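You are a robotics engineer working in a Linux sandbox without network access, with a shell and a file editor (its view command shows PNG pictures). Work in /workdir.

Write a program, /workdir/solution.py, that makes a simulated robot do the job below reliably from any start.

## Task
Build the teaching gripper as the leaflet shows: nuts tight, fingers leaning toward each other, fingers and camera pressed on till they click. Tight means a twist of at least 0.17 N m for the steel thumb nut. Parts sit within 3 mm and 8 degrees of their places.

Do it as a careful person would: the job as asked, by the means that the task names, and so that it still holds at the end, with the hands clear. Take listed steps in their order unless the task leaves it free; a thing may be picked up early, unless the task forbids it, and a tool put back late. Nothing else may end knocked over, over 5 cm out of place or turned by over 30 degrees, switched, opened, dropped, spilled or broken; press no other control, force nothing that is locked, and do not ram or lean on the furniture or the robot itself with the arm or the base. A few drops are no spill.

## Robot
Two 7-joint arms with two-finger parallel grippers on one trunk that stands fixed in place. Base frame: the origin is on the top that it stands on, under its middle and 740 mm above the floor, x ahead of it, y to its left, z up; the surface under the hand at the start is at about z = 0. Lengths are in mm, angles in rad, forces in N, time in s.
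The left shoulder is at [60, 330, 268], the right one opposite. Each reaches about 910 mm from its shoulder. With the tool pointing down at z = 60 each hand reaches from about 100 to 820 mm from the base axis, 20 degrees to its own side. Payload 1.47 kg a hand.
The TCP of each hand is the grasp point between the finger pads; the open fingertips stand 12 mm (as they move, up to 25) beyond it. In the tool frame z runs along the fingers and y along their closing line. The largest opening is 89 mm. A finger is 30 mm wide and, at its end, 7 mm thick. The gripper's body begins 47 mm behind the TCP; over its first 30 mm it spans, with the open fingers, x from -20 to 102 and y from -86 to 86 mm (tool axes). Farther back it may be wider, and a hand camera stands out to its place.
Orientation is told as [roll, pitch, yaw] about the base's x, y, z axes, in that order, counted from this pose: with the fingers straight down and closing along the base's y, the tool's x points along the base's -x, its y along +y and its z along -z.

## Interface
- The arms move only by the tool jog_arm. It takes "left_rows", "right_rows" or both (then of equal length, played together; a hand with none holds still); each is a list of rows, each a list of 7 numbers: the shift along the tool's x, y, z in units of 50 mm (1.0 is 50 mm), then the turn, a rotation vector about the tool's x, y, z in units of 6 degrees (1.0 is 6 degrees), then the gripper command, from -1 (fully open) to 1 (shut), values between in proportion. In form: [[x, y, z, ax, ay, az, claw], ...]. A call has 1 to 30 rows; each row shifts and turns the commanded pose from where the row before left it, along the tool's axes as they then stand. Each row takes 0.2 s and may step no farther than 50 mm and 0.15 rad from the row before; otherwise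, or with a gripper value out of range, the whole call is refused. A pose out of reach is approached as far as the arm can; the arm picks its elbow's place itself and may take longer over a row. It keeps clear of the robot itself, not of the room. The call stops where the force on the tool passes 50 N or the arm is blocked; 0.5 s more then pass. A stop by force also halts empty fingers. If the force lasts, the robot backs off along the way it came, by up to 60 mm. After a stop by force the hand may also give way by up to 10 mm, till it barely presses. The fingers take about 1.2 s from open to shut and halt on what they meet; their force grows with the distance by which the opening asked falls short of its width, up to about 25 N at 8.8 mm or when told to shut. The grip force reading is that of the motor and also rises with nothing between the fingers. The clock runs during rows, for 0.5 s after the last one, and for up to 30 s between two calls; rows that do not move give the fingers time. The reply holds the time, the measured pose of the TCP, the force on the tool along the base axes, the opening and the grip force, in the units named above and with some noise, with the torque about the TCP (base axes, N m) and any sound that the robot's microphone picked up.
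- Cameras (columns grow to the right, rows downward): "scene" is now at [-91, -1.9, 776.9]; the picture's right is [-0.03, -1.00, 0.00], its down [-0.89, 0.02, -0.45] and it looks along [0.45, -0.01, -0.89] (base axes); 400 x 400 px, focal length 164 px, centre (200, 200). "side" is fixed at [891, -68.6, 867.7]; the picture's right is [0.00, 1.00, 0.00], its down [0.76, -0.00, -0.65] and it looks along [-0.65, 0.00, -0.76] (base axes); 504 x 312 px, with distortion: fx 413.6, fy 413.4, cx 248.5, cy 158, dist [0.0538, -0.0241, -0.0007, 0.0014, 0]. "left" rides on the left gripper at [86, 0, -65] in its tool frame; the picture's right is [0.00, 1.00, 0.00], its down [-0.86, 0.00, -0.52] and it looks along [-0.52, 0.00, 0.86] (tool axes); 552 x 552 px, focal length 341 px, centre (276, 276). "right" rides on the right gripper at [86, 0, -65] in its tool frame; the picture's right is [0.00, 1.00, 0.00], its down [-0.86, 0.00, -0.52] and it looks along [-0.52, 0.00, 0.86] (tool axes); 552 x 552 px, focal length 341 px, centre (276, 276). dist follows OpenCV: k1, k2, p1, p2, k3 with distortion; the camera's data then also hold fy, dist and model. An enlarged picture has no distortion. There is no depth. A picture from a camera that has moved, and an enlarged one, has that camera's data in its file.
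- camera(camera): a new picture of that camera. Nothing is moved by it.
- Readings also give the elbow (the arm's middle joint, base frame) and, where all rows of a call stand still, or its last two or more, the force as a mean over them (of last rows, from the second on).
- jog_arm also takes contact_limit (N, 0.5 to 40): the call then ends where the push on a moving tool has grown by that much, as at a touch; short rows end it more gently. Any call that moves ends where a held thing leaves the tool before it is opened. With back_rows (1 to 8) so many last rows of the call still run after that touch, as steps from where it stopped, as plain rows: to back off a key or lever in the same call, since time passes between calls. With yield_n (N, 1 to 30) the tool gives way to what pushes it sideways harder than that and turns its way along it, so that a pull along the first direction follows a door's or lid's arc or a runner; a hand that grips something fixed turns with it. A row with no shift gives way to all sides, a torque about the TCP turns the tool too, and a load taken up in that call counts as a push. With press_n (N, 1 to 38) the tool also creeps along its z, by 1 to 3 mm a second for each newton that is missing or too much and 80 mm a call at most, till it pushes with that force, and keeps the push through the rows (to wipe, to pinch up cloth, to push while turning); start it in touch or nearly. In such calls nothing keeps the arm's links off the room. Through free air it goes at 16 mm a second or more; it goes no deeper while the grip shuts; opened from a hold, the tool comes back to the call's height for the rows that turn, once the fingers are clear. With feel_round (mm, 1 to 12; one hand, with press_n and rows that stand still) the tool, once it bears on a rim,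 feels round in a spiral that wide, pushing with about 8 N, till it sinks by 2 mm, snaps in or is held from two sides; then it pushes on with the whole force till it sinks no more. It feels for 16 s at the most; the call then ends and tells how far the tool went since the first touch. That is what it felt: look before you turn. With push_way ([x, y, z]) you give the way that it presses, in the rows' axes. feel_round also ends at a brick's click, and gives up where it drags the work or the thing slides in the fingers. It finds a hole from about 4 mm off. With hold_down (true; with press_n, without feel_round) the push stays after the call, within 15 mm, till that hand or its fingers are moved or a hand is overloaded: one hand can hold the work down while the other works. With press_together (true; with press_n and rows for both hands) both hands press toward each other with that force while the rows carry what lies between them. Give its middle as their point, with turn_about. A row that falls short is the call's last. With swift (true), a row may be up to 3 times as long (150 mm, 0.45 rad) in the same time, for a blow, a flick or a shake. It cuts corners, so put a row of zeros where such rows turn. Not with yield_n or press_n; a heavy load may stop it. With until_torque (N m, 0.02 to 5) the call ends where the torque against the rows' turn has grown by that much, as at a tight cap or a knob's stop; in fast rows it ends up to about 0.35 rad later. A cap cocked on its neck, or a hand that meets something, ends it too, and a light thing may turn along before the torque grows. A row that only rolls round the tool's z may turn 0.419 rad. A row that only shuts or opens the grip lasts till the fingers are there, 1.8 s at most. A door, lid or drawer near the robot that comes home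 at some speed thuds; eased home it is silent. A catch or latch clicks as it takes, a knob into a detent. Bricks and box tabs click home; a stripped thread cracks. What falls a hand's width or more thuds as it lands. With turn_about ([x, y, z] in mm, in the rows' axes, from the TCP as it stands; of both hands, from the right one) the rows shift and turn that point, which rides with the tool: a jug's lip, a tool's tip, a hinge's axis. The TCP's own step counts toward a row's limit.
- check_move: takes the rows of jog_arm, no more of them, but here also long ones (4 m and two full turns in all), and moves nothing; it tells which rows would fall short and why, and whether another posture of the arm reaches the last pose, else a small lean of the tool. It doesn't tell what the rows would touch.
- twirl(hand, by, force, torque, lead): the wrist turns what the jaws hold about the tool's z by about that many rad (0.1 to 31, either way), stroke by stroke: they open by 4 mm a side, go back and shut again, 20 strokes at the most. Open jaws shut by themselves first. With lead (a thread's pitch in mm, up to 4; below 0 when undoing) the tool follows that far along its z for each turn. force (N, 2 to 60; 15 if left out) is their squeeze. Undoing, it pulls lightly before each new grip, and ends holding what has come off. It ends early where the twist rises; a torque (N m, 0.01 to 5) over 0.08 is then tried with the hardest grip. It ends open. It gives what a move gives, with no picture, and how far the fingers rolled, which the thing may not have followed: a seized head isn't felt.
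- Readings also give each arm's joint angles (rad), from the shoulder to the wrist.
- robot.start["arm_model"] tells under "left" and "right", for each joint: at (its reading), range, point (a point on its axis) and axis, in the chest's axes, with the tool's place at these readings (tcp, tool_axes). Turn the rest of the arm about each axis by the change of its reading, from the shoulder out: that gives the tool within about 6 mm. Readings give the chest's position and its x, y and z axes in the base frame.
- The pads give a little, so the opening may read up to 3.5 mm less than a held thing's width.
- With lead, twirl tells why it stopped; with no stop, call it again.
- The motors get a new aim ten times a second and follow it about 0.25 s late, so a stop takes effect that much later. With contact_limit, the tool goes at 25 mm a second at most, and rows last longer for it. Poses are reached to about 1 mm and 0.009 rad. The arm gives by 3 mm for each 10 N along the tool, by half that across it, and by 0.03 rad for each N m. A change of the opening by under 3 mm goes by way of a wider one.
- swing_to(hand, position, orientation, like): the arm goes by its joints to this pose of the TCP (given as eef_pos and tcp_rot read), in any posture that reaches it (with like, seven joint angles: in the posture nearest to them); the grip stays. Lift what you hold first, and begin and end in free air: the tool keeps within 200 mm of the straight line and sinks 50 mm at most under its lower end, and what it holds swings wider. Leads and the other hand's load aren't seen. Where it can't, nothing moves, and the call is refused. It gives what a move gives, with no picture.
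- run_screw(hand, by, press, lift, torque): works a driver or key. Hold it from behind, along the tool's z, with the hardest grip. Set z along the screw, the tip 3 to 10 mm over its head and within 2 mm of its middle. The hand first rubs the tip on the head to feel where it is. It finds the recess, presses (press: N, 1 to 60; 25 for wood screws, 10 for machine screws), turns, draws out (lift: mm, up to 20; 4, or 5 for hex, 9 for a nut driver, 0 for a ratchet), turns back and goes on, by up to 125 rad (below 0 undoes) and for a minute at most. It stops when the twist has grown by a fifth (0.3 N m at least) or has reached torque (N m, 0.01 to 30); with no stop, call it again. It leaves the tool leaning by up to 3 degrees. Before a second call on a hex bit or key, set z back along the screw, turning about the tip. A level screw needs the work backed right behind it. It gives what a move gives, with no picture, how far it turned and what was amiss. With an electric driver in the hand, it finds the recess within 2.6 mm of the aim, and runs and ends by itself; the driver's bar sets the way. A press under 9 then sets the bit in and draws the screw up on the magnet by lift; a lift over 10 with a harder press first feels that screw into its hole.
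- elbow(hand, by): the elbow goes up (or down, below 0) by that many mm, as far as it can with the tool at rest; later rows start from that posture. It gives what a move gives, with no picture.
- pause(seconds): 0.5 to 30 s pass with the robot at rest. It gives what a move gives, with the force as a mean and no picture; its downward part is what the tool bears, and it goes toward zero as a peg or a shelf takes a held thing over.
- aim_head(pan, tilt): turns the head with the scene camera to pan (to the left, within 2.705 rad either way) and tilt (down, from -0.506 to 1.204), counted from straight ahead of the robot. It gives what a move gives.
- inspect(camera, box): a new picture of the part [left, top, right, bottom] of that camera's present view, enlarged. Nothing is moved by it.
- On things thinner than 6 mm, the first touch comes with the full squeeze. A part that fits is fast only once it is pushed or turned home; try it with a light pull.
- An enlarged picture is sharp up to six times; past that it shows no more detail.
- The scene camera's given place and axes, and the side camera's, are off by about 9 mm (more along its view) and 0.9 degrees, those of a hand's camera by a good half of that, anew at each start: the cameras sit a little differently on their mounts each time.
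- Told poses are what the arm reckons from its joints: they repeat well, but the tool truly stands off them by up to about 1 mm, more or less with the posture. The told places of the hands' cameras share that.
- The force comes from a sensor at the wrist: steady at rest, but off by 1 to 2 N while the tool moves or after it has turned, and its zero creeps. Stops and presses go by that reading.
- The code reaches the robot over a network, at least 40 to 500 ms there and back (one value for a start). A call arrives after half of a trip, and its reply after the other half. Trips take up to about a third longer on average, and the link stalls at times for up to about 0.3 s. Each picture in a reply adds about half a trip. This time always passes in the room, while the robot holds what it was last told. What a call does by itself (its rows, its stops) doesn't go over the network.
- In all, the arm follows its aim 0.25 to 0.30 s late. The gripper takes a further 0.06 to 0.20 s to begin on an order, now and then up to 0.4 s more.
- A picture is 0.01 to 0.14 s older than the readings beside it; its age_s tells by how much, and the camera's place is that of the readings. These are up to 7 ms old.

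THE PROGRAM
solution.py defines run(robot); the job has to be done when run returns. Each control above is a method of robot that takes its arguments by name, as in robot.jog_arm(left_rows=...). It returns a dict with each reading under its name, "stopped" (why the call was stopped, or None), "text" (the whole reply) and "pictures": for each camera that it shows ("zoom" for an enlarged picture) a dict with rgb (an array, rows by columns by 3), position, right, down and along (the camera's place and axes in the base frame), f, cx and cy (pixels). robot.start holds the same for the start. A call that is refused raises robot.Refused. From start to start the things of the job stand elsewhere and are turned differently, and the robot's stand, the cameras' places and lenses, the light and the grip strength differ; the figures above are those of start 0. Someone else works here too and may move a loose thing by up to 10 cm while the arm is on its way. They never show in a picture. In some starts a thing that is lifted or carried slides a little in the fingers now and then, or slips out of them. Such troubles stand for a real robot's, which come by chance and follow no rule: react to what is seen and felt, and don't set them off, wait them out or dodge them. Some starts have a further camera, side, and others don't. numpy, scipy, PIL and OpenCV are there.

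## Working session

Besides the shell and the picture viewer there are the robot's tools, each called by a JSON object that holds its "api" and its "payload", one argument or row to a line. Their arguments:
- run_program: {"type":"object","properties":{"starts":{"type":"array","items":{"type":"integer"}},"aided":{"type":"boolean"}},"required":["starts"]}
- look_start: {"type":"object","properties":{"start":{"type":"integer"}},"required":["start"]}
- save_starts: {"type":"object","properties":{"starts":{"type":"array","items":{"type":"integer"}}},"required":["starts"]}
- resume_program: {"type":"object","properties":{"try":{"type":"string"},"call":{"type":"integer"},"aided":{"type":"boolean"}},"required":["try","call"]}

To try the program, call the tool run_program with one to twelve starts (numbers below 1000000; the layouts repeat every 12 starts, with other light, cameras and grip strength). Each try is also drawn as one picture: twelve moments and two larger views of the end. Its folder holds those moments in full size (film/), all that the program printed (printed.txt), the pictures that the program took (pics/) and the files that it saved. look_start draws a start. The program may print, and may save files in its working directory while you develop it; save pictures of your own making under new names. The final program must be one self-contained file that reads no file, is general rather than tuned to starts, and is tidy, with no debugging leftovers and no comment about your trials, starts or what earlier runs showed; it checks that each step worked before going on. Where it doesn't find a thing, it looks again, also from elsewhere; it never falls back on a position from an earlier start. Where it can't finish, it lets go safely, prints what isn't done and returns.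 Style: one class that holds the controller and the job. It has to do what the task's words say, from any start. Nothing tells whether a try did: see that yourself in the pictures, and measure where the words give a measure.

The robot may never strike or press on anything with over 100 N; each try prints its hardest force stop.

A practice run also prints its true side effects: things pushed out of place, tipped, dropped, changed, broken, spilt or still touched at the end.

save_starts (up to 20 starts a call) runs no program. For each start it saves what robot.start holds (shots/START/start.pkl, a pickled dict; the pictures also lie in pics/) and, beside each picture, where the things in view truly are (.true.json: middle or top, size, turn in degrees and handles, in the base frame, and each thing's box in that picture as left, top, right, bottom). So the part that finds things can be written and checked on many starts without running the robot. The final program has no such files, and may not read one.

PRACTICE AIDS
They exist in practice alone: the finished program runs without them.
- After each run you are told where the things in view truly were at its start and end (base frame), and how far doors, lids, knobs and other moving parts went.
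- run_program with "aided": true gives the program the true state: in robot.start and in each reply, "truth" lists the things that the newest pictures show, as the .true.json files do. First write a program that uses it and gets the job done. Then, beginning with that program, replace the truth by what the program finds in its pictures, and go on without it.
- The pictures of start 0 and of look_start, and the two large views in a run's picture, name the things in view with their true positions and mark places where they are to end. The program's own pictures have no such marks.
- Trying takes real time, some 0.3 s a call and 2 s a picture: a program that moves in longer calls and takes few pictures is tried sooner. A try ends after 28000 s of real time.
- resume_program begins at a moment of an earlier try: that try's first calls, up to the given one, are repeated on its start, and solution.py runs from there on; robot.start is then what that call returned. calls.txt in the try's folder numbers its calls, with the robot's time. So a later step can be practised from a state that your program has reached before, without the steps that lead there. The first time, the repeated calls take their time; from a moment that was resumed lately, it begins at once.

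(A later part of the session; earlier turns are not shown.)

```bash
cd /workdir/dev; ls; wc -l p*.py; ls ../runs
```

```text
a.txt
an.py
b.txt
cal.pkl
ed.py
fit_base.py
fit_jaw.py
fit_parts.py
fv.py
he0_left.npy
he0_right.npy
lib.py
mini.py
mk.py
old1
old2
p1_geo.py
p2_shapes.py
p3_vis.py
p4_arm.py
p5_plan.py
p6_job.py
pfit.py
sc.py
sec.sh
sheet.py
t.py
t_bound.py
t_cal.py
t_col.py
t_det.py
t_plan.py
t_tum.py
wrap.py
x_chk.py
x_collect.py
x_drop.py
x_rack.py
  178 p1_geo.py
  190 p2_shapes.py
  398 p3_vis.py
  120 p4_arm.py
  139 p5_plan.py
  760 p6_job.py
   35 pfit.py
 1820 total
002_start0
003_start0
004_start0
005_start0
006_start0
007_start10
008_start0
008_start1
008_start11
008_start2
008_start3
008_start4
008_start5
008_start6
008_start7
008_start8
008_start9
009_start1
009_start6
010_start6
011_start12
011_start14
011_start15
011_start16
011_start19
011_start20
011_start22
011_start23
012_start13
012_start15
012_start17
012_start19
012_start21
013_start17
014_start17
014_start19
014_start24
014_start26
014_start28
014_start32
```

```bash
cd /workdir/dev; cat p1_geo.py p2_shapes.py
```

```text
import functools
import itertools
from collections import namedtuple

import cv2
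import numpy as np
from scipy.optimize import least_squares
from scipy.spatial import ConvexHull
from scipy.spatial.transform import Rotation

DEG = np.pi / 180
UP = np.array([0.0, 0.0, 1.0])


# ---------------------------------------------------------------- poses (4 x 4 matrices, mm)

def pose(x=0.0, y=0.0, z=0.0, yaw=0.0, pitch=0.0, roll=0.0):
    T = np.eye(4)
    T[:3, :3] = Rotation.from_euler("xyz", [roll, pitch, yaw]).as_matrix()
    T[:3, 3] = x, y, z
    return T


def inverse(T):
    out = np.eye(4)
    out[:3, :3] = T[:3, :3].T
    out[:3, 3] = -T[:3, :3].T @ T[:3, 3]
    return out


def apply(T, points):
    return np.asarray(points, float) @ T[:3, :3].T + T[:3, 3]


def nudged(T, step):
    """T shifted by step[:3] and turned about its own origin by the rotation vector step[3:]."""
    out = T.copy()
    out[:3, :3] = Rotation.from_rotvec(step[3:]).as_matrix() @ T[:3, :3]
    out[:3, 3] += step[:3]
    return out


def difference(A, B):
    """The step that nudges B onto A."""
    return np.r_[A[:3, 3] - B[:3, 3], Rotation.from_matrix(A[:3, :3] @ B[:3, :3].T).as_rotvec()]


def raised(T, by):
    return pose(z=by) @ T


def yaw_of(T):
    return np.arctan2(T[1, 0], T[0, 0])


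def tilt_of(T):
    return np.arccos(np.clip(T[2, 2], -1, 1))


def wrapped(angle, period=2 * np.pi):
    return (angle + period / 2) % period - period / 2


def unit(v):
    return v / np.maximum(np.linalg.norm(v, axis=-1, keepdims=True), 1e-9)


# ---------------------------------------------------------------- shapes

Solid = namedtuple("Solid", "corners radius")
Shape = namedtuple("Shape", "planes corners middle skin points tangents faces radii sharp")


def box(x0, x1, y0, y1, z0, z1, radius=0.0):
    spans = [(min(a, b) + radius, max(a, b) - radius) for a, b in ((x0, x1), (y0, y1), (z0, z1))]
    return Solid(np.array(list(itertools.product(*spans)), float), radius)


def loft(*outlines):
    return Solid(np.vstack(outlines), 0.0)


def rectangle(half_x, half_y, z, x=0.0, y=0.0):
    return np.array([[x + i * half_x, y + j * half_y, z] for i, j in ((1, 1), (-1, 1), (-1, -1), (1, -1))], float)


def circle(radius, z, x=0.0, y=0.0, count=32):
    a = np.arange(count) * 2 * np.pi / count
    return np.c_[x + radius * np.cos(a), y + radius * np.sin(a), np.full(count, float(z))]


def moved(solid, T):
    return Solid(apply(T, solid.corners), solid.radius)


def thinned(points, spacing):
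    return points[np.unique(np.round(points / spacing), axis=0, return_index=True)[1]]


def face_points(solid, sides, spacing):
    """Points spread over the faces of a convex solid."""
    low, high = solid.corners.min(0) - solid.radius, solid.corners.max(0) + solid.radius
    grid = np.stack(np.meshgrid(*[np.linspace(a, b, 2 + int((b - a) / spacing)) for a, b in zip(low, high)]), -1)
    grid = grid.reshape(-1, 3)
    depths = grid @ sides[:, :3].T + sides[:, 3]
    depth = depths.max(1)
    return (grid - depth[:, None] * sides[depths.argmax(1), :3])[(depth < 0.01) & (depth > -0.8 * spacing)]


def make_shape(solids, marks=(), spacing=1.0):
    """A union of convex solids, with sample points along its edges and over its skin.

    A mark is a closed outline on a face, such as a hole's rim, with that face's normal.
    """
    planes, edges, faces = [], [], []
    for number, solid in enumerate(solids):
        hull = ConvexHull(solid.corners)
        planes.append(np.unique(hull.equations.round(5) + 0.0, axis=0) - [0, 0, 0, solid.radius])
        faces.append(face_points(solid, planes[-1], 3 * spacing))
        normals = hull.equations[:, :3]
        for face, k in itertools.product(range(len(normals)), range(3)):
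            other = hull.neighbors[face, k]
            if face < other and normals[face] @ normals[other] < 0.9999:
                a, b = solid.corners[np.delete(hull.simplices[face], k)]
                edges.append((a, b, normals[face], normals[other], solid.radius, number))
    rows = []
    for outline, normal in marks:
        edges += [(a, b, normal, normal, 0.0, -1) for a, b in zip(outline, np.roll(outline, 1, axis=0))]
    for a, b, first, second, radius, number in edges:
        count = max(1, round(np.linalg.norm(b - a) / spacing))
        sharp = number < 0 or first @ second < np.cos(25 * DEG)
        rest = np.r_[unit(b - a), first, second, radius, sharp, number]
        rows += [np.r_[a + (b - a) * (i + 0.5) / count, rest] for i in range(count)]
    rows = np.array(rows)
    skin = rows[:, :3] + rows[:, 12:13] * unit(rows[:, 6:9] + rows[:, 9:12])
    free = np.ones(len(rows), bool)
    for number, sides in enumerate(planes):
        inside = (skin @ sides[:, :3].T + sides[:, 3]).max(1) < 0.05 + 0.4 * rows[:, 12]
        free &= ~inside | (rows[:, 14] == number) | (rows[:, 14] < 0)
    rows = rows[free]
    corners = np.vstack([solid.corners for solid in solids])
    return Shape(planes, corners[ConvexHull(corners).vertices], (corners.min(0) + corners.max(0)) / 2,
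                 thinned(np.vstack([skin[free]] + faces), 2 * spacing), rows[:, :3], rows[:, 3:6],
                 rows[:, 6:12].reshape(-1, 2, 3), rows[:, 12], rows[:, 13] > 0)


def radius_of(shape):
    return np.linalg.norm(shape.corners - shape.middle, axis=1).max()


def lowest(shape, T):
    return apply(T, shape.corners)[:, 2].min() - shape.radii.max()


def distance(bodies, points, far=30.0):
    """About how near the points come to the bodies, up to far; below zero inside them."""
    least = far
    for shape, T in bodies:
        local = apply(inverse(T), points)
        local = local[((local > shape.corners.min(0) - least) & (local < shape.corners.max(0) + least)).all(1)]
        for sides in shape.planes if len(local) else ():
            least = min(least, (sides[:, :3] @ local.T + sides[:, 3:]).max(0).min())
        if least < 0:
            break
    return least


def sinks_into(body, others):
    """Whether much of a body's skin lies well inside other bodies or the table."""
    points = apply(body[1], body[0].skin)
    inside = points[:, 2] < -2.5
    for shape, T in others:
        local = apply(inverse(T), points)
        for sides in shape.planes:
            inside |= (local @ sides[:, :3].T + sides[:, 3]).max(1) < -2
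    return inside.mean() > 0.06


# The parts' frames are those of the built gripper: z up from the part's foot, y along the plate,
# x toward the camera's tab.

TOOTH_ANGLE = 2 * np.pi / 14
PITCH_RADIUS = 17.5
STUDS = [(27, -93), (-27, -93), (27, 93), (-27, 93)]
PLATE_HEIGHT = 45.0
THREAD_LEAD = 1.0


def tenon(half_x, half_y, z0, z1, x=0.0, y=0.0):
    return loft(rectangle(half_x, half_y, z0, x, y), rectangle(half_x, half_y, z1 - 1.5, x, y),
                rectangle(half_x - 1, half_y - 1, z1, x, y))


def tooth(root, crest, root_width, crest_width, height):
    levels = ((0, 0.45), (1.5, 1), (height - 1.5, 1), (height, 0.45))
    return loft([[x, side * width * share, z] for z, share in levels for side in (1, -1)
                 for x, width in ((root, root_width), (crest, crest_width))])


def drum(radius, z0, z1, count=48):
    return loft(circle(radius, z0, count=count), circle(radius, z1, count=count))


def base_shape():
    rails = [box(-39.3, -34.7, -78.9, 51.8, 0, 7, 0.5), box(-34.7, -21.3, 45.8, 51.8, 0, 7, 0.5),
             box(-14.35, -8.7, 24.4, 73.8, 0, 7, 0.5), box(-14.35, 34.7, 73.8, 78.9, 0, 7, 0.5)]
    studs = [loft(circle(3, 0, x, y, 20), circle(3, 28.7, x, y, 20), circle(2, 30.3, x, y, 20)) for x, y in STUDS]
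    axle = loft(circle(4, 0, count=20), circle(4, 11, count=20), circle(3, 12.5, count=20))
    return make_shape([box(-40, 40, -106, 106, -14.8, 0, 1.5), box(37, 85, -16, 16, -11.8, 0, 0.8),
                       tenon(4, 6, 0, 8, x=72.1), axle, drum(32, -35.5, -14.8), drum(54.2, -PLATE_HEIGHT, -35.5, 96)]
                      + rails + [moved(rail, pose(yaw=np.pi)) for rail in rails] + studs, spacing=1.5)


def pinion_shape():
    teeth = [moved(tooth(14, 19.9, 2.4, 0.83, 12), pose(yaw=i * TOOTH_ANGLE)) for i in range(14)]
    return make_shape([drum(14.4, 0, 12, 56)] + teeth, [(circle(4.6, 12), UP), (circle(4.6, 0), -UP)])


def rack_shape():
    teeth = [moved(tooth(-20.7, -15.1, 2.8, 0.75, 11.7), pose(y=50 + (i - 4.5) * TOOTH_ANGLE * PITCH_RADIUS))
             for i in range(9)]
    return make_shape([box(-34, -20.7, -8, 80, 0, 11.7, 0.4), box(-20.7, 8, -8, 8, 0, 11.7, 0.4),
                       box(-8, 8, -8, 8, 11, 25, 0.4), tenon(6, 6, 25, 40)] + teeth)


def cover_shape():
    holes = [(circle(4, z, x, y), side) for x, y in STUDS for z, side in ((5, UP), (0, -UP))]
    slots = [(rectangle(10, 25, z, 0, y), side) for y in (50, -50) for z, side in ((5, UP), (0, -UP))]
    return make_shape([box(-40, 40, -106, 106, 0, 5)], holes + slots, spacing=1.5)


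def leaflet_shape():
    sheet = pose(z=4, pitch=0.5)
    frames = [(apply(sheet, [[-0.5, 201, z], [-0.5, -201, z], [-0.5, -201, z + 87], [-0.5, 201, z + 87]]),
               -sheet[:3, 0]) for z in (8, 183)]
    return make_shape([moved(box(0, 2, -210, 210, 0, 297), sheet)], frames, spacing=4)


SHAPES = {
    "base": base_shape(),
    "pinion": pinion_shape(),
    "rack": rack_shape(),
    "spacer": make_shape([drum(8, 0, 13)], [(circle(3.6, 13), UP), (circle(3.6, 0), -UP)]),
    "cover": cover_shape(),
    "nut": make_shape([drum(9, 0, 4.9), drum(12.3, 4.9, 16)], [(circle(3.5, 16), UP), (circle(3.5, 0), -UP)]),
    "finger": make_shape([box(-11, 11, -12, 12, 0, 19.8, 0.6), tenon(7, 4, 50, 68, y=13),
                          loft(rectangle(10, 11, 19.8), rectangle(10, 7, 50, y=13))]),
    "tip": make_shape([box(-11.5, 11.5, -8.5, 8.5, 0, 24, 0.8)], [(rectangle(7.3, 4.3, 0), -UP)]),
    "camera": make_shape([box(-12, 12, -21, 21, 0, 22, 0.8), drum(7.6, 22, 30.1, 32)],
                         [(circle(6, 30.1), UP), (rectangle(4.3, 6.3, 0), -UP)]),
    "stand": make_shape([box(-40, 40, y - 6, y + 6, -16, 0) for y in (80, -80)] + [box(-6, 6, -74, 74, -16, -8)],
                        spacing=2),
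    "leaflet": leaflet_shape(),
    "easel": make_shape([loft(rectangle(85, 211, 0, x=83), rectangle(4, 211, 266, x=146))], spacing=4),
}


# symmetry: the turn about z that leaves the part as it is; turn_step: how finely its turn is searched;
# score, close_score: the share of its edges that must show in any view and in a close one;
# colour: ranges of log brightness, redness and blueness.
Part = namedtuple("Part", "symmetry turn_step score close_score colour")
PARTS = {
    "pinion": Part(TOOTH_ANGLE, 7 * DEG, 0.45, 0.52, [(-0.9, 0.5), (-0.2, 0.2), (-0.7, 0.1)]),
    "rack": Part(2 * np.pi, 4 * DEG, 0.5, 0.56, [(-0.7, 0.5), (-0.3, 0.0), (0.08, 0.5)]),
    "spacer": Part(0.0, 1.0, 0.62, 0.68, [(-1.2, 0.1), (-0.45, 0.0), (0.32, 0.9)]),
    "cover": Part(np.pi, 2 * DEG, 0.66, 0.72, [(-0.8, 0.2), (0.12, 0.6), (-1.2, 0.1)]),
    "nut": Part(0.0, 1.0, 0.6, 0.5, [(-0.8, 0.7), (-0.35, 0.05), (0.0, 0.55)]),
    "finger": Part(2 * np.pi, 10 * DEG, 0.6, 0.62, [(-0.9, 0.1), (-0.3, 0.02), (0.12, 0.55)]),
    "tip": Part(np.pi, 12 * DEG, 0.68, 0.72, [(-2.6, -0.35), (-0.25, 0.1), (-0.05, 0.45)]),
    "camera": Part(np.pi, 9 * DEG, 0.65, 0.66, [(-2.6, -0.3), (-0.25, 0.1), (-0.05, 0.45)]),
}


@functools.lru_cache(maxsize=None)
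def symmetries(kind):
    """The motions that leave a part as it is."""
    turns = [pose(yaw=a) for a in np.arange(0, 2 * np.pi - 1e-3, PARTS[kind].symmetry or 15 * DEG)]
    flip = pose(z=2 * SHAPES[kind].middle[2], roll=np.pi)
    return np.array(turns + [turn @ flip for turn in turns if kind in ("pinion", "spacer", "cover")])


def laid_at(kind, T, spot=(0, 0)):
    """The part's pose, shifted so that it touches the table with its middle over the spot."""
    shape = SHAPES[kind]
    return pose(*(spot - apply(T, shape.middle)[:2]), -lowest(shape, T)) @ T


def upright_stances(kind):
    part = PARTS[kind]
    return np.array([pose(z=z, yaw=a) for a in np.arange(0, part.symmetry + 1e-3, part.turn_step)
                     for z in ((0, 16) if kind == "cover" else (0,))])


@functools.lru_cache(maxsize=None)
def ways_to_lie(kind):
    """The poses, other than upright, in which a part can rest on a level plane with its middle over the origin."""
    shape = SHAPES[kind]
    sides, centre = ConvexHull(shape.corners).equations, shape.skin.mean(0)
    heights = -(sides[:, :3] @ centre + sides[:, 3])
    taken, ways = [-UP], []
    for side, height in sorted(zip(sides, heights), key=lambda pair: pair[1]):
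        stable = (sides[:, :3] @ (centre + height * side[:3]) + sides[:, 3]).max() < 0.05 and height < 25
        if stable and (symmetries(kind)[:, :3, :3] @ side[:3] @ np.transpose(taken)).max() < np.cos(9 * DEG):
            T = pose()
            T[:3, :3] = Rotation.align_vectors([-UP], [side[:3]])[0].as_matrix()
            taken.append(side[:3])
            ways.append(laid_at(kind, T))
    return ways


def all_stances(kind):
    turns = np.arange(0, 2 * np.pi, min(PARTS[kind].turn_step, 12 * DEG))
    return np.array([*upright_stances(kind), *[pose(yaw=a) @ T for T in ways_to_lie(kind) for a in turns]])


# ---------------------------------------------------------------- the robot's own shapes

DOWN = np.diag([-1.0, 1.0, -1.0, 1.0])
WIDEST = 88.8


def fingertip(opening):
    """How far the fingertips stand beyond the TCP; the jaws swing on links of 55 mm."""
    return np.sqrt(55 ** 2 - (opening / 2 - 9) ** 2) - 29.6


def rounded_plate(half_x, y0, y1, z0, z1, radius):
    middle, half_z = (z0 + z1) / 2, (z1 - z0) / 2
    return loft([[i * (half_x - radius + radius * np.cos(a)), y, middle + k * (half_z - radius + radius * np.sin(a))]
                 for i in (1, -1) for k in (1, -1) for a in np.linspace(0, np.pi / 2, 5) for y in (y0, y1)])


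def hand_shape(solids, spacing):
    """A shape given in the tool's axes, in the hand's frame: that frame is upright when the fingers point down."""
    return make_shape([moved(solid, DOWN) for solid in solids], spacing=spacing)


@functools.lru_cache(maxsize=None)
def jaws_shape(opening):
    jaw = [rounded_plate(15, 0.27, 2.12, -38.9, -1.5, 2), rounded_plate(16, 2.12, 7.07, -41.5, -1.35, 3),
           box(-8.5, 8.5, 6, 13.7, -45, -14.5)]
    return hand_shape([moved(solid, pose(yaw=side) @ pose(0, opening / 2, fingertip(opening)))
                       for solid in jaw for side in (0, np.pi)], 1.0)


@functools.lru_cache(maxsize=None)
def links_shape(opening):
    """The jaws' links, the gripper's body and the wrist."""
    y, z = opening / 2, fingertip(opening)
    inner = [(y + 3, z - 40), (y + 17, z - 40), (y + 19, z - 47), (28, -78), (12, -78)]
    outer = [(y + 13, z - 38), (y + 34, z - 57), (y + 42, z - 74), (62, -98), (28, -98)]
    links = [loft([[i * half, side * a, b] for i in (1, -1) for a, b in outline])
             for outline, half in ((inner, 16.5), (outer, 12)) for side in (1, -1)]
    body = loft(rectangle(21, 52, -47), rectangle(24, 58, -77), rectangle(40, 58, -110), rectangle(40, 42, -150))
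    return hand_shape(links + [body, drum(46, -240, -150, 12), drum(62, -385, -240, 12)], 3.0)


def hand_bodies(T, opening):
    return [(jaws_shape(round(opening)), T), (links_shape(round(opening)), T)]


HAND_CAMERA = hand_shape([loft(rectangle(24, 26, -44, x=86), rectangle(30, 26, -90, x=92),
                               rectangle(20, 20, -160, x=45))], 4.0)
COLUMN = make_shape([drum(65, 0, 12, 24), drum(56, 12, 170, 16), drum(70, 170, 340, 16)], spacing=3)
SHOULDER = make_shape([drum(125, 190, 345, 16)], spacing=6)
POLE = make_shape([drum(52, 0, 60, 16), box(-40, 30, -30, 30, 60, 600)], spacing=4)
```

```bash
cd /workdir/dev; cat p3_vis.py
```

```text
# ---------------------------------------------------------------- seeing

View = namedtuple("View", "rgb slopes camera f centre hand")
Fit = namedtuple("Fit", "pose score seen count information")

WORK_AREA = np.array([[20.0, -620.0], [700.0, 620.0]])
RESTING = [5, 5, 0.5, 0.003, 0.003, 0.2]
TUMBLED = [5, 5, 5, 0.2, 0.2, 0.2]
STEEP = 0.6
NEUTRAL = 90
BORDER = 300
COLOUR_AXES = np.float32([[0.33, 0.34, 0.33], [0.7, 0.0, -0.7], [-0.5, 1.0, -0.5]])


def make_view(picture, camera, hand=()):
    """A picture with its colour gradients, the pose of the camera and the bodies of the hand that carries it."""
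    rgb = np.asarray(picture["rgb"], np.uint8)
    smooth = cv2.GaussianBlur(rgb.astype(np.float32), (0, 0), 0.8) @ COLOUR_AXES.T
    gain = 160 / (cv2.blur(cv2.blur(smooth[..., 0], (51, 51)), (51, 51))[..., None] + 30)
    slopes = [cv2.Scharr(smooth, cv2.CV_32F, i, 1 - i) / 32 * gain for i in (1, 0)]
    return View(rgb, slopes, camera, picture["f"], np.array([picture["cx"], picture["cy"]]) - 0.5, hand)


def project(view, points):
    local = apply(inverse(view.camera), points)
    return view.centre + view.f * local[..., :2] / np.maximum(local[..., 2:], 1.0)


def on_level(view, pixels, z):
    """Where the rays through these pixels meet the level plane at height z."""
    flat = (np.asarray(pixels, float) - view.centre) / view.f
    rays = np.concatenate([flat, np.ones(flat.shape[:-1] + (1,))], -1) @ view.camera[:3, :3].T
    return view.camera[:3, 3] + rays * (z - view.camera[2, 3]) / np.minimum(rays[..., 2:], -1e-3)


def sample(image, pixels):
    grid = pixels.reshape(len(pixels), -1, 2).astype(np.float32)
    values = cv2.remap(image, grid, None, cv2.INTER_LINEAR, borderMode=cv2.BORDER_CONSTANT)
    return values.reshape(pixels.shape[:-1] + image.shape[2:])


def hidden(points, eye, bodies, margin):
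    """Which points lie behind one of the bodies (shape, pose), grown by the margin."""
    out = np.zeros(len(points), bool)
    for shape, T in bodies:
        back = inverse(T)
        local, source = apply(back, points), apply(back, eye)
        aside = np.linalg.norm(np.cross(unit(local - source), shape.middle - source), axis=1)
        near = np.flatnonzero(aside < radius_of(shape) + 3)
        for sides in shape.planes if len(near) else ():
            a = local[near] @ sides[:, :3].T + sides[:, 3] - margin
            b = sides[:, :3] @ source + sides[:, 3] - margin
            t = a / np.where(np.abs(a - b) < 1e-9, 1e-9, a - b)
            enter = np.where(a > 0, np.where(b > 0, 2.0, t), 0.0).max(1)
            out[near] |= enter < np.where((a <= 0) & (b > 0), t, 1.0).min(1)
    return out


def facing_edges(shape, eye):
    """The edge points that show from this place, their tangents, and which of them lie on an outline."""
    rays = unit(eye - shape.points)
    facing = np.einsum("nij,nj->ni", shape.faces, rays) > 0
    rim = facing[:, 0] ^ facing[:, 1]
    keep = rim | (facing.all(1) & shape.sharp)
    outward = unit(shape.faces[keep].sum(1))
    across = unit(np.cross(shape.tangents[keep], rays[keep]))
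    across *= np.sign((across * outward).sum(1, keepdims=True))
    rim, tangents = rim[keep], shape.tangents[keep]
    points = shape.points[keep] + shape.radii[keep, None] * np.where(rim[:, None], across, outward)
    keep = ~hidden(points, eye, [(shape, np.eye(4))], -0.1 - 0.45 * shape.radii.max())
    return points[keep], tangents[keep], rim[keep]


def visible_edges(shape, T, view, others=()):
    """The facing edges of a posed shape that lie in a view and that nothing hides, and their share of all."""
    eye = view.camera[:3, 3]
    points, tangents, rim = facing_edges(shape, apply(inverse(T), eye))
    world = apply(T, points)
    pixels = project(view, world)
    keep = (pixels > 3).all(1) & (pixels < np.array(view.rgb.shape[1::-1]) - 4).all(1)
    keep[keep] = ~hidden(world[keep], eye, [*others, *view.hand], 0.6)
    return points[keep], tangents[keep], rim[keep], keep.mean()


def pixels_per_mm(view, point):
    return view.f / max(apply(inverse(view.camera), point)[2], 60.0)


def edge_lines(view, T, points, tangents):
    """Pixels and unit normals of posed edge points."""
    pixels = project(view, apply(T, points))
    along = unit(project(view, apply(T, points + 0.1 * tangents)) - pixels)
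    return pixels, along[..., ::-1] * [1, -1]


def nearest_edges(view, pixels, normals, reach):
    """Offsets along the normals to the likeliest edges in the picture, and how clear those are (0 to 1)."""
    steps = np.linspace(-1, 1, 41) * (2 * reach + 2)
    grid = pixels[:, None] + normals[:, None] * steps[None, :, None]
    gx, gy = (sample(slope, grid) for slope in view.slopes)
    nx, ny = normals[:, 0, None, None], normals[:, 1, None, None]
    across = np.linalg.norm(gx * nx + gy * ny, axis=2)
    strength = np.maximum(across - np.linalg.norm(gx * ny - gy * nx, axis=2), 0)
    left, middle, right = across[:, :-2], across[:, 1:-1], across[:, 2:]
    merit = np.sqrt(strength[:, 1:-1]) * ((middle > left) & (middle >= right))
    best = (merit * np.exp(-0.5 * (steps[1:-1] / reach) ** 2)).argmax(1)
    at = np.arange(len(pixels)), best
    bend = np.maximum(2 * middle[at] - left[at] - right[at], 1e-6)
    offsets = steps[best + 1] + np.clip((right[at] - left[at]) / bend, -1, 1) * (steps[1] - steps[0]) / 2
    return offsets, merit[at] ** 4 / (merit[at] ** 4 + 2.5 ** 2)


def fit_pose(shape, T, views, spread, reach, others=(), expected=None):
    """Refines a pose so that the shape's edges lie on the pictures' edges.

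    spread is how far each of the six pose values may be off the expected pose;
    reach is how far (mm) an edge is sought at first.
    """
    expected = T if expected is None else expected
    prior = np.diag(1 / np.asarray(spread, float) ** 2)
    scales = [pixels_per_mm(view, apply(T, shape.middle)) for view in views]
    finest = [max(1.0, 0.2 * scale) for scale in scales]
    rounds = 4 + int(max(0.0, np.log(reach * scales[0] / finest[0]) / np.log(1.35)))
    for turn in range(rounds):
        if turn % 3 == 0:
            edges = [visible_edges(shape, T, view, others) for view in views]
        slopes, offsets, weights, widths, rims = [], [], [], [], []
        for view, scale, fine, (points, tangents, rim, _) in zip(views, scales, finest, edges):
            if len(points) < 8:
                continue
            width = max(fine, reach * scale / 1.35 ** turn)
            pixels, normals = edge_lines(view, T, points, tangents)
            offset, clear = nearest_edges(view, pixels, normals, width)
            world = apply(T, points)
            local = apply(inverse(view.camera), world)
            slope = np.c_[normals, -(normals * local[:, :2]).sum(1) / local[:, 2]] * view.f / local[:, 2:]
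            slope = slope @ view.camera[:3, :3].T
            slopes.append(np.c_[slope, np.cross(world - T[:3, 3], slope)])
            offsets.append(offset)
            weights.append(clear)
            widths.append(np.full(len(points), width))
            rims.append(np.where(rim, 1.0, 0.4))
        if not slopes:
            return Fit(T, 0.0, 0.0, 0.0, np.zeros((6, 6)))
        J, offset, clear, width, worth = map(np.concatenate, (slopes, offsets, weights, widths, rims))
        step = np.zeros(6)
        for _ in range(4):
            agree = 1 / (1 + ((offset - J @ step) / width) ** 2) ** 2
            weight = clear * worth * agree / width ** 2 * min(1.0, 150 / len(J))
            information = J.T @ (J * weight[:, None])
            step = np.linalg.solve(information + prior, J.T @ (weight * offset) - prior @ difference(T, expected))
        T = nudged(T, step)
    close = np.exp(-0.5 * ((offset - J @ step) / (1.2 * width)) ** 2)
    return Fit(T, np.average(clear * close, weights=worth), np.mean([e[3] for e in edges]), worth.sum(), information)


def edge_maps(view, mask=None):
    """For eight directions, how clear an edge lies at or beside each pixel; masked pixels stay neutral."""
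    gx, gy = view.slopes
    xx, xy, yy = (gx * gx).sum(2), (gx * gy).sum(2), (gy * gy).sum(2)
    across = [np.sqrt(np.abs(xx * np.cos(a) ** 2 + xy * np.sin(2 * a) + yy * np.sin(a) ** 2))
              for a in np.arange(8, dtype=np.float32) * np.float32(np.pi / 8)]
    strengths = [np.maximum(across[k] - across[k - 4], 0) ** 2 for k in range(8)]
    maps = np.array([cv2.dilate(np.uint8(255 * s / (s + 4.0 ** 2)), np.ones((3, 3))) for s in strengths])
    if mask is not None:
        maps[:, mask] = NEUTRAL
    return np.pad(maps, ((0, 0), (BORDER, BORDER), (BORDER, BORDER)), constant_values=NEUTRAL)


@functools.lru_cache(maxsize=None)
def template(kind, direction):
    """A fixed number of edge points and their tangents, as seen from afar in this direction."""
    shape = SHAPES[kind]
    points, tangents, rim = facing_edges(shape, shape.middle + 900 * unit(np.array(direction, float)))
    picks = np.repeat(np.arange(len(points)), np.where(rim, 3, 1))
    picks = picks[np.linspace(0, len(picks) - 1, 64 if radius_of(shape) < 120 else 192).astype(int)]
    return np.array([points[picks], points[picks] + 0.1 * tangents[picks]])


def match(kind, view, maps, poses, reach):
    """Slides the shape, in each of the poses, up to reach pixels over the edge maps.

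    Gives the best score and place for each pose.
    """
    poses, middle = np.array(poses), SHAPES[kind].middle
    middles = poses[:, :3, :3] @ middle + poses[:, :3, 3]
    directions = np.rint(6 * unit(np.einsum("nji,nj->ni", poses[:, :3, :3], view.camera[:3, 3] - middles)))
    points = np.array([template(kind, tuple(direction)) for direction in directions])
    pixels = project(view, np.einsum("nij,nabj->nabi", poses[:, :3, :3], points) + poses[:, None, None, :3, 3])
    along = pixels[:, 1] - pixels[:, 0]
    layers = np.rint(np.arctan2(along[..., 0], -along[..., 1]) * 8 / np.pi).astype(int) % 8
    reach, (_, height, width) = int(min(reach, BORDER // 2)), maps.shape
    u, v = np.clip(np.rint(pixels[:, 0]) + BORDER, reach, np.array([width, height]) - reach - 1).astype(int).T
    steps = np.arange(-reach, reach + 1, int(np.clip(1.5 * pixels_per_mm(view, middles[0]), 2, 4)))
    shifts = np.stack(np.meshgrid(steps, steps), -1).reshape(-1, 2)
    cells, offsets = (layers * height + v.T) * width + u.T, shifts @ [1, width]
    scores = np.array([maps.take(row[:, None] + offsets).sum(0, dtype=np.uint16) for row in cells])
    found = project(view, middles) + shifts[scores.argmax(1)]
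    poses[:, :3, 3] += on_level(view, found, middles[:, 2:]) - middles
    return scores.max(1) / 255 / cells.shape[1], poses


def best_fit(kind, view, poses, reach, spread):
    """The best fit of a shape that lies, in one of the poses, within reach pixels of where that pose has it."""
    scores, found = match(kind, view, edge_maps(view), poses, reach)
    first = 2 + 1.5 / pixels_per_mm(view, found[0][:3, 3])
    fits = [fit_pose(SHAPES[kind], found[i], [view], spread, first) for i in np.argsort(-scores)[:3]]
    return max(fits, key=lambda fit: fit.score)


def shrunk(view, zoom):
    rgb = cv2.resize(view.rgb, None, fx=zoom, fy=zoom, interpolation=cv2.INTER_AREA)
    cx, cy = (view.centre + 0.5) * zoom
    return make_view({"rgb": rgb, "f": view.f * zoom, "cx": cx, "cy": cy}, view.camera, view.hand)


def held_fit(kind, expected, pivot, view):
    """The fit of a held part that may have slid down along z, or turned about y at the pivot."""
    shape = SHAPES[kind]
    steady = fit_pose(shape, expected, [view], [0.4, 0.3, 1, 0.005, 0.02, 0.01], 1.5)
    if steady.score > PARTS[kind].close_score + 0.15:
        return steady
    slips = list(itertools.product(np.arange(-6, 16, 1.5), np.arange(-70, 71, 3.5) * DEG))
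    poses = [pose(*(pivot - fall * UP), pitch=turn) @ pose(*-pivot) @ expected for fall, turn in slips]
    small = shrunk(view, min(1.0, 1.5 / pixels_per_mm(view, expected[:3, 3])))
    scores, _ = match(kind, small, edge_maps(small), poses, 0)
    fits = [fit_pose(shape, poses[i], [view], [0.4 + 4 * abs(slips[i][1]), 0.3, 3, 0.01, 0.04, 0.01], 1.5)
            for i in np.argsort(-scores)[:16]]
    slid = max(fits, key=evidence)
    return slid if slid.score > steady.score + 0.08 else steady


def sighting(carrier, view, fit, floor, of_base):
    """What a fit tells of a camera's mount: the pose of its carrier, that of the thing in the camera, a weight."""
    covariance = 0.3 * np.linalg.inv(fit.information + 1e-6 * np.eye(6)) + np.diag(np.repeat(floor, 3) ** 2)
    return carrier, inverse(view.camera) @ fit.pose, np.linalg.cholesky(np.linalg.inv(covariance)).T, of_base


def fit_mount(sightings, mount, mount_spread, base, base_spread):
    """The camera's mount and the base's pose that agree best with sightings of the base and of the jaws."""
    def misfit(x):
        errors = [weight @ difference(carrier @ nudged(mount, x[:6]) @ seen, nudged(base, x[6:]) if of_base else carrier)
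                  for carrier, seen, weight, of_base in sightings]
        return np.concatenate([x / spread] + errors)

    spread = np.r_[np.repeat(mount_spread, 3), base_spread]
    x = least_squares(misfit, np.zeros(12), x_scale=np.repeat([1, 0.01, 1, 0.01], 3), loss="soft_l1", f_scale=2).x
    return nudged(mount, x[:6]), nudged(base, x[6:])


def covered(view, bodies, margin):
    """The pixels in which the bodies hide the table, or which show it at a slant or outside the work area."""
    side = len(view.rgb)
    ticks = (np.arange(side // 4) + 0.5) * side / (side // 4) - 0.5
    ground = on_level(view, np.stack(np.meshgrid(ticks, ticks), -1).reshape(-1, 2), 0.0)
    mask = ((ground[:, :2] < WORK_AREA[0]) | (ground[:, :2] > WORK_AREA[1])).any(1)
    mask |= unit(view.camera[:3, 3] - ground)[:, 2] < STEEP
    mask[~mask] = hidden(ground[~mask], view.camera[:3, 3], bodies, margin)
    return cv2.resize(mask.reshape(side // 4, -1).astype(np.float32), (side, side)) > 0.3


def has_colour(kind, rgb, table):
    """Which of these colours could be the part's, given the table's colour."""
    red, green, blue = np.moveaxis(np.log((rgb + 5.0) / (table + 5.0)), -1, 0)
    colour, (low, high) = np.stack([green, red - green, blue - green], -1), np.transpose(PARTS[kind].colour)
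    return ((colour > low) & (colour < high)).all(-1)


def colour_fits(kind, T, view, table, others):
    """Whether the picture has the part's colour where this pose puts it."""
    shape = SHAPES[kind]
    points = apply(T, shape.skin[::len(shape.skin) // 100])
    pixels = project(view, points[~hidden(points, view.camera[:3, 3], others + [(shape, T)], -0.7)])
    pixels = pixels[((pixels > 0) & (pixels < len(view.rgb) - 1)).all(1)]
    return len(pixels) >= 8 and bool(has_colour(kind, np.median(sample(view.rgb, pixels), axis=0), table))


def share_hidden(body, eye, others):
    shape, T = body
    return hidden(apply(T, shape.skin[::4]), eye, others, 0.0).mean()


def in_line(first, second, eye):
    """Whether one of two bodies mostly covers the other, as seen from the eye."""
    return any(hidden(eye + 3 * (apply(T, shape.skin[::4]) - eye), eye, [other], 0.5).mean() > 0.45
               for (shape, T), other in ((first, second), (second, first)))


def evidence(fit):
    return (fit.score - 0.42) * np.sqrt(fit.count)


def find_parts(view, stances, known):
    """The parts that stand on the table beside the known bodies, as pairs of kind and fit.

    stances gives, for each kind sought, the poses about the origin in which it may stand.
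    """
    known = [*known, *view.hand]
    mask = covered(view, known, 1.5)
    if mask.all():
        return []
    maps, table = edge_maps(view, mask), np.median(view.rgb[~mask], axis=0)
    busy = maps[:, BORDER:-BORDER, BORDER:-BORDER].max(0) > 190
    cell = int(np.clip(view.f * min(0.14, 48 / view.camera[2, 3]), 40, 140))
    candidates = []
    for top, left in itertools.product(range(0, len(busy), cell), repeat=2):
        if busy[top:top + cell, left:left + cell].sum() < 25:
            continue
        for kind, poses in stances.items():
            poses = poses.copy()
            middles = poses[:, :3, :3] @ SHAPES[kind].middle + poses[:, :3, 3]
            poses[:, :3, 3] += on_level(view, [[left + cell / 2, top + cell / 2]], middles[:, 2:]) - middles
            scores, poses = match(kind, view, maps, poses, 0.6 * cell)
            candidates += [(scores[i], kind, poses[i]) for i in np.argsort(-scores)[:3] if scores[i] > 0.5]
    fits, tried = [], []
    for score, kind, T in sorted(candidates, key=lambda candidate: -candidate[0]):
        middle = apply(T, SHAPES[kind].middle)
        rivals = [best for best, other, at in tried if other == kind and np.linalg.norm(at - middle) < 15]
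        if len(rivals) < 4 and score > max(rivals, default=0) - 0.08 and colour_fits(kind, T, view, table, known):
            tried.append((score, kind, middle))
            fits.append((kind, fit_pose(SHAPES[kind], T, [view], RESTING, 2.5, known)))
    found = []
    for kind, fit in sorted(fits, key=lambda pair: -evidence(pair[1])):
        body = SHAPES[kind], fit.pose
        if (convincing(kind, fit) and not sinks_into(body, known)
                and not any(in_line(body, (SHAPES[other], rival.pose), view.camera[:3, 3]) for other, rival in found)):
            found.append((kind, fit))
    return found


def convincing(kind, fit):
    return fit.score > PARTS[kind].score and fit.seen > 0.65


def unexplained(view, bodies, mask):
    """The view's edge maps without the masked pixels and the edges of the known bodies."""
    maps = edge_maps(view, mask)
    marks = np.zeros_like(maps)
    for body in bodies:
        points, tangents, _, _ = visible_edges(*body, view, [other for other in bodies if other is not body])
        pixels, normals = edge_lines(view, body[1], points, tangents)
        u, v = np.rint(pixels).astype(int).T + BORDER
        for beside in (-1, 0, 1):
            marks[np.rint(np.arctan2(normals[:, 1], normals[:, 0]) * 8 / np.pi + beside).astype(int) % 8, v, u] = 1
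    marks = np.array([cv2.dilate(layer, np.ones((5, 5))) for layer in marks])
    return np.where(marks, np.minimum(maps, NEUTRAL), maps)


@functools.lru_cache(maxsize=None)
def tumbles(kind):
    """Poses of a part that is turned every way about its middle at the origin."""
    part, centred = PARTS[kind], pose(*-SHAPES[kind].middle)
    heights = np.linspace(1, 0.55 if kind == "cover" else -1, 150 if kind == "cover" else 450)
    turns = [pose(yaw=a) @ centred for a in np.arange(0, part.symmetry + 1e-3, (4 if kind == "cover" else 10) * DEG)]
    return np.vstack([pose(yaw=2.4 * i, pitch=np.arccos(z)) @ turns for i, z in enumerate(heights)])


def find_tumbled(kind, views, furniture, things, around):
    """The likeliest fits of a part that lies any way up, on or against the known bodies, near a point."""
    shape, radius, bodies = SHAPES[kind], radius_of(SHAPES[kind]), furniture + things
    scale = np.clip(25 / radius, 0.4, 1.4)
    smalls = [shrunk(view, scale / pixels_per_mm(view, around)) for view in views]
    cells = np.mgrid[-160:161:5, -160:161:5, 5:100:5].reshape(3, -1).T + [*around[:2], 0]
    maps, tables, signs = [], [], []
    for small in smalls:
        mask = covered(small, [*furniture, *small.hand], 2)
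        maps.append(unexplained(small, things, mask))
        tables.append(np.median(small.rgb[~covered(small, [*bodies, *small.hand], 2)], axis=0))
        coloured = cv2.dilate(np.uint8(has_colour(kind, small.rgb, tables[-1])), np.ones((5, 5)))
        busy = np.float32(coloured * (maps[-1][:, BORDER:-BORDER, BORDER:-BORDER].max(0) > 170))
        density = cv2.GaussianBlur(busy, (0, 0), 0.5 * radius * scale)
        signs.append(sample(density, project(small, cells).reshape(65, -1, 2)).ravel() + 0.05)
    votes, fits = np.prod(signs, axis=0), []
    for _ in range(6):
        cell, (first, second) = cells[votes.argmax()], np.argsort(-np.array(signs)[:, votes.argmax()])[:2]
        votes[np.linalg.norm((cells - cell) * [1, 1, 0.4], axis=1) < 0.8 * radius + 8] = 0
        scores, poses = match(kind, smalls[first], maps[first], pose(*cell) @ tumbles(kind), (0.6 * radius + 6) * scale)
        rays = unit(poses[:, :3, :3] @ shape.middle + poses[:, :3, 3] - views[first].camera[:3, 3])
        poses = [pose(*depth * rays[i]) @ poses[i] for i in np.argsort(-scores)[:40] for depth in range(-36, 37, 3)]
        scores = sum(match(kind, small, layers, poses, 2)[0] for small, layers in zip(smalls, maps)).reshape(40, -1)
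        tries = [fit_pose(shape, poses[25 * i + scores[i].argmax()], views, TUMBLED, 1.5 + 1.5 / scale, bodies)
                 for i in np.argsort(-scores.max(1))[:6]]
        fits.append(max(tries, key=lambda fit: evidence(fit) - 9 * sinks_into((shape, fit.pose), bodies)))
    return [fit for fit in sorted(fits, key=evidence, reverse=True)
            if fit.score > PARTS[kind].score - 0.08 and fit.seen > 0.4 and not sinks_into((shape, fit.pose), bodies)
            and sum(colour_fits(kind, fit.pose, *both, bodies) for both in zip(views, tables)) > 1]


def any_way_up(kind, T, views, bodies):
    """The best fit among a pose and its quarter turns about the part's own axes."""
    shape, fits = SHAPES[kind], []
    for turn in Rotation.create_group("O").as_matrix():
        about = pose(*shape.skin.mean(0) - turn @ shape.skin.mean(0))
        about[:3, :3] = turn
        fits.append(fit_pose(shape, T @ about, views, TUMBLED, 3, bodies))
    return max(fits, key=evidence)
```

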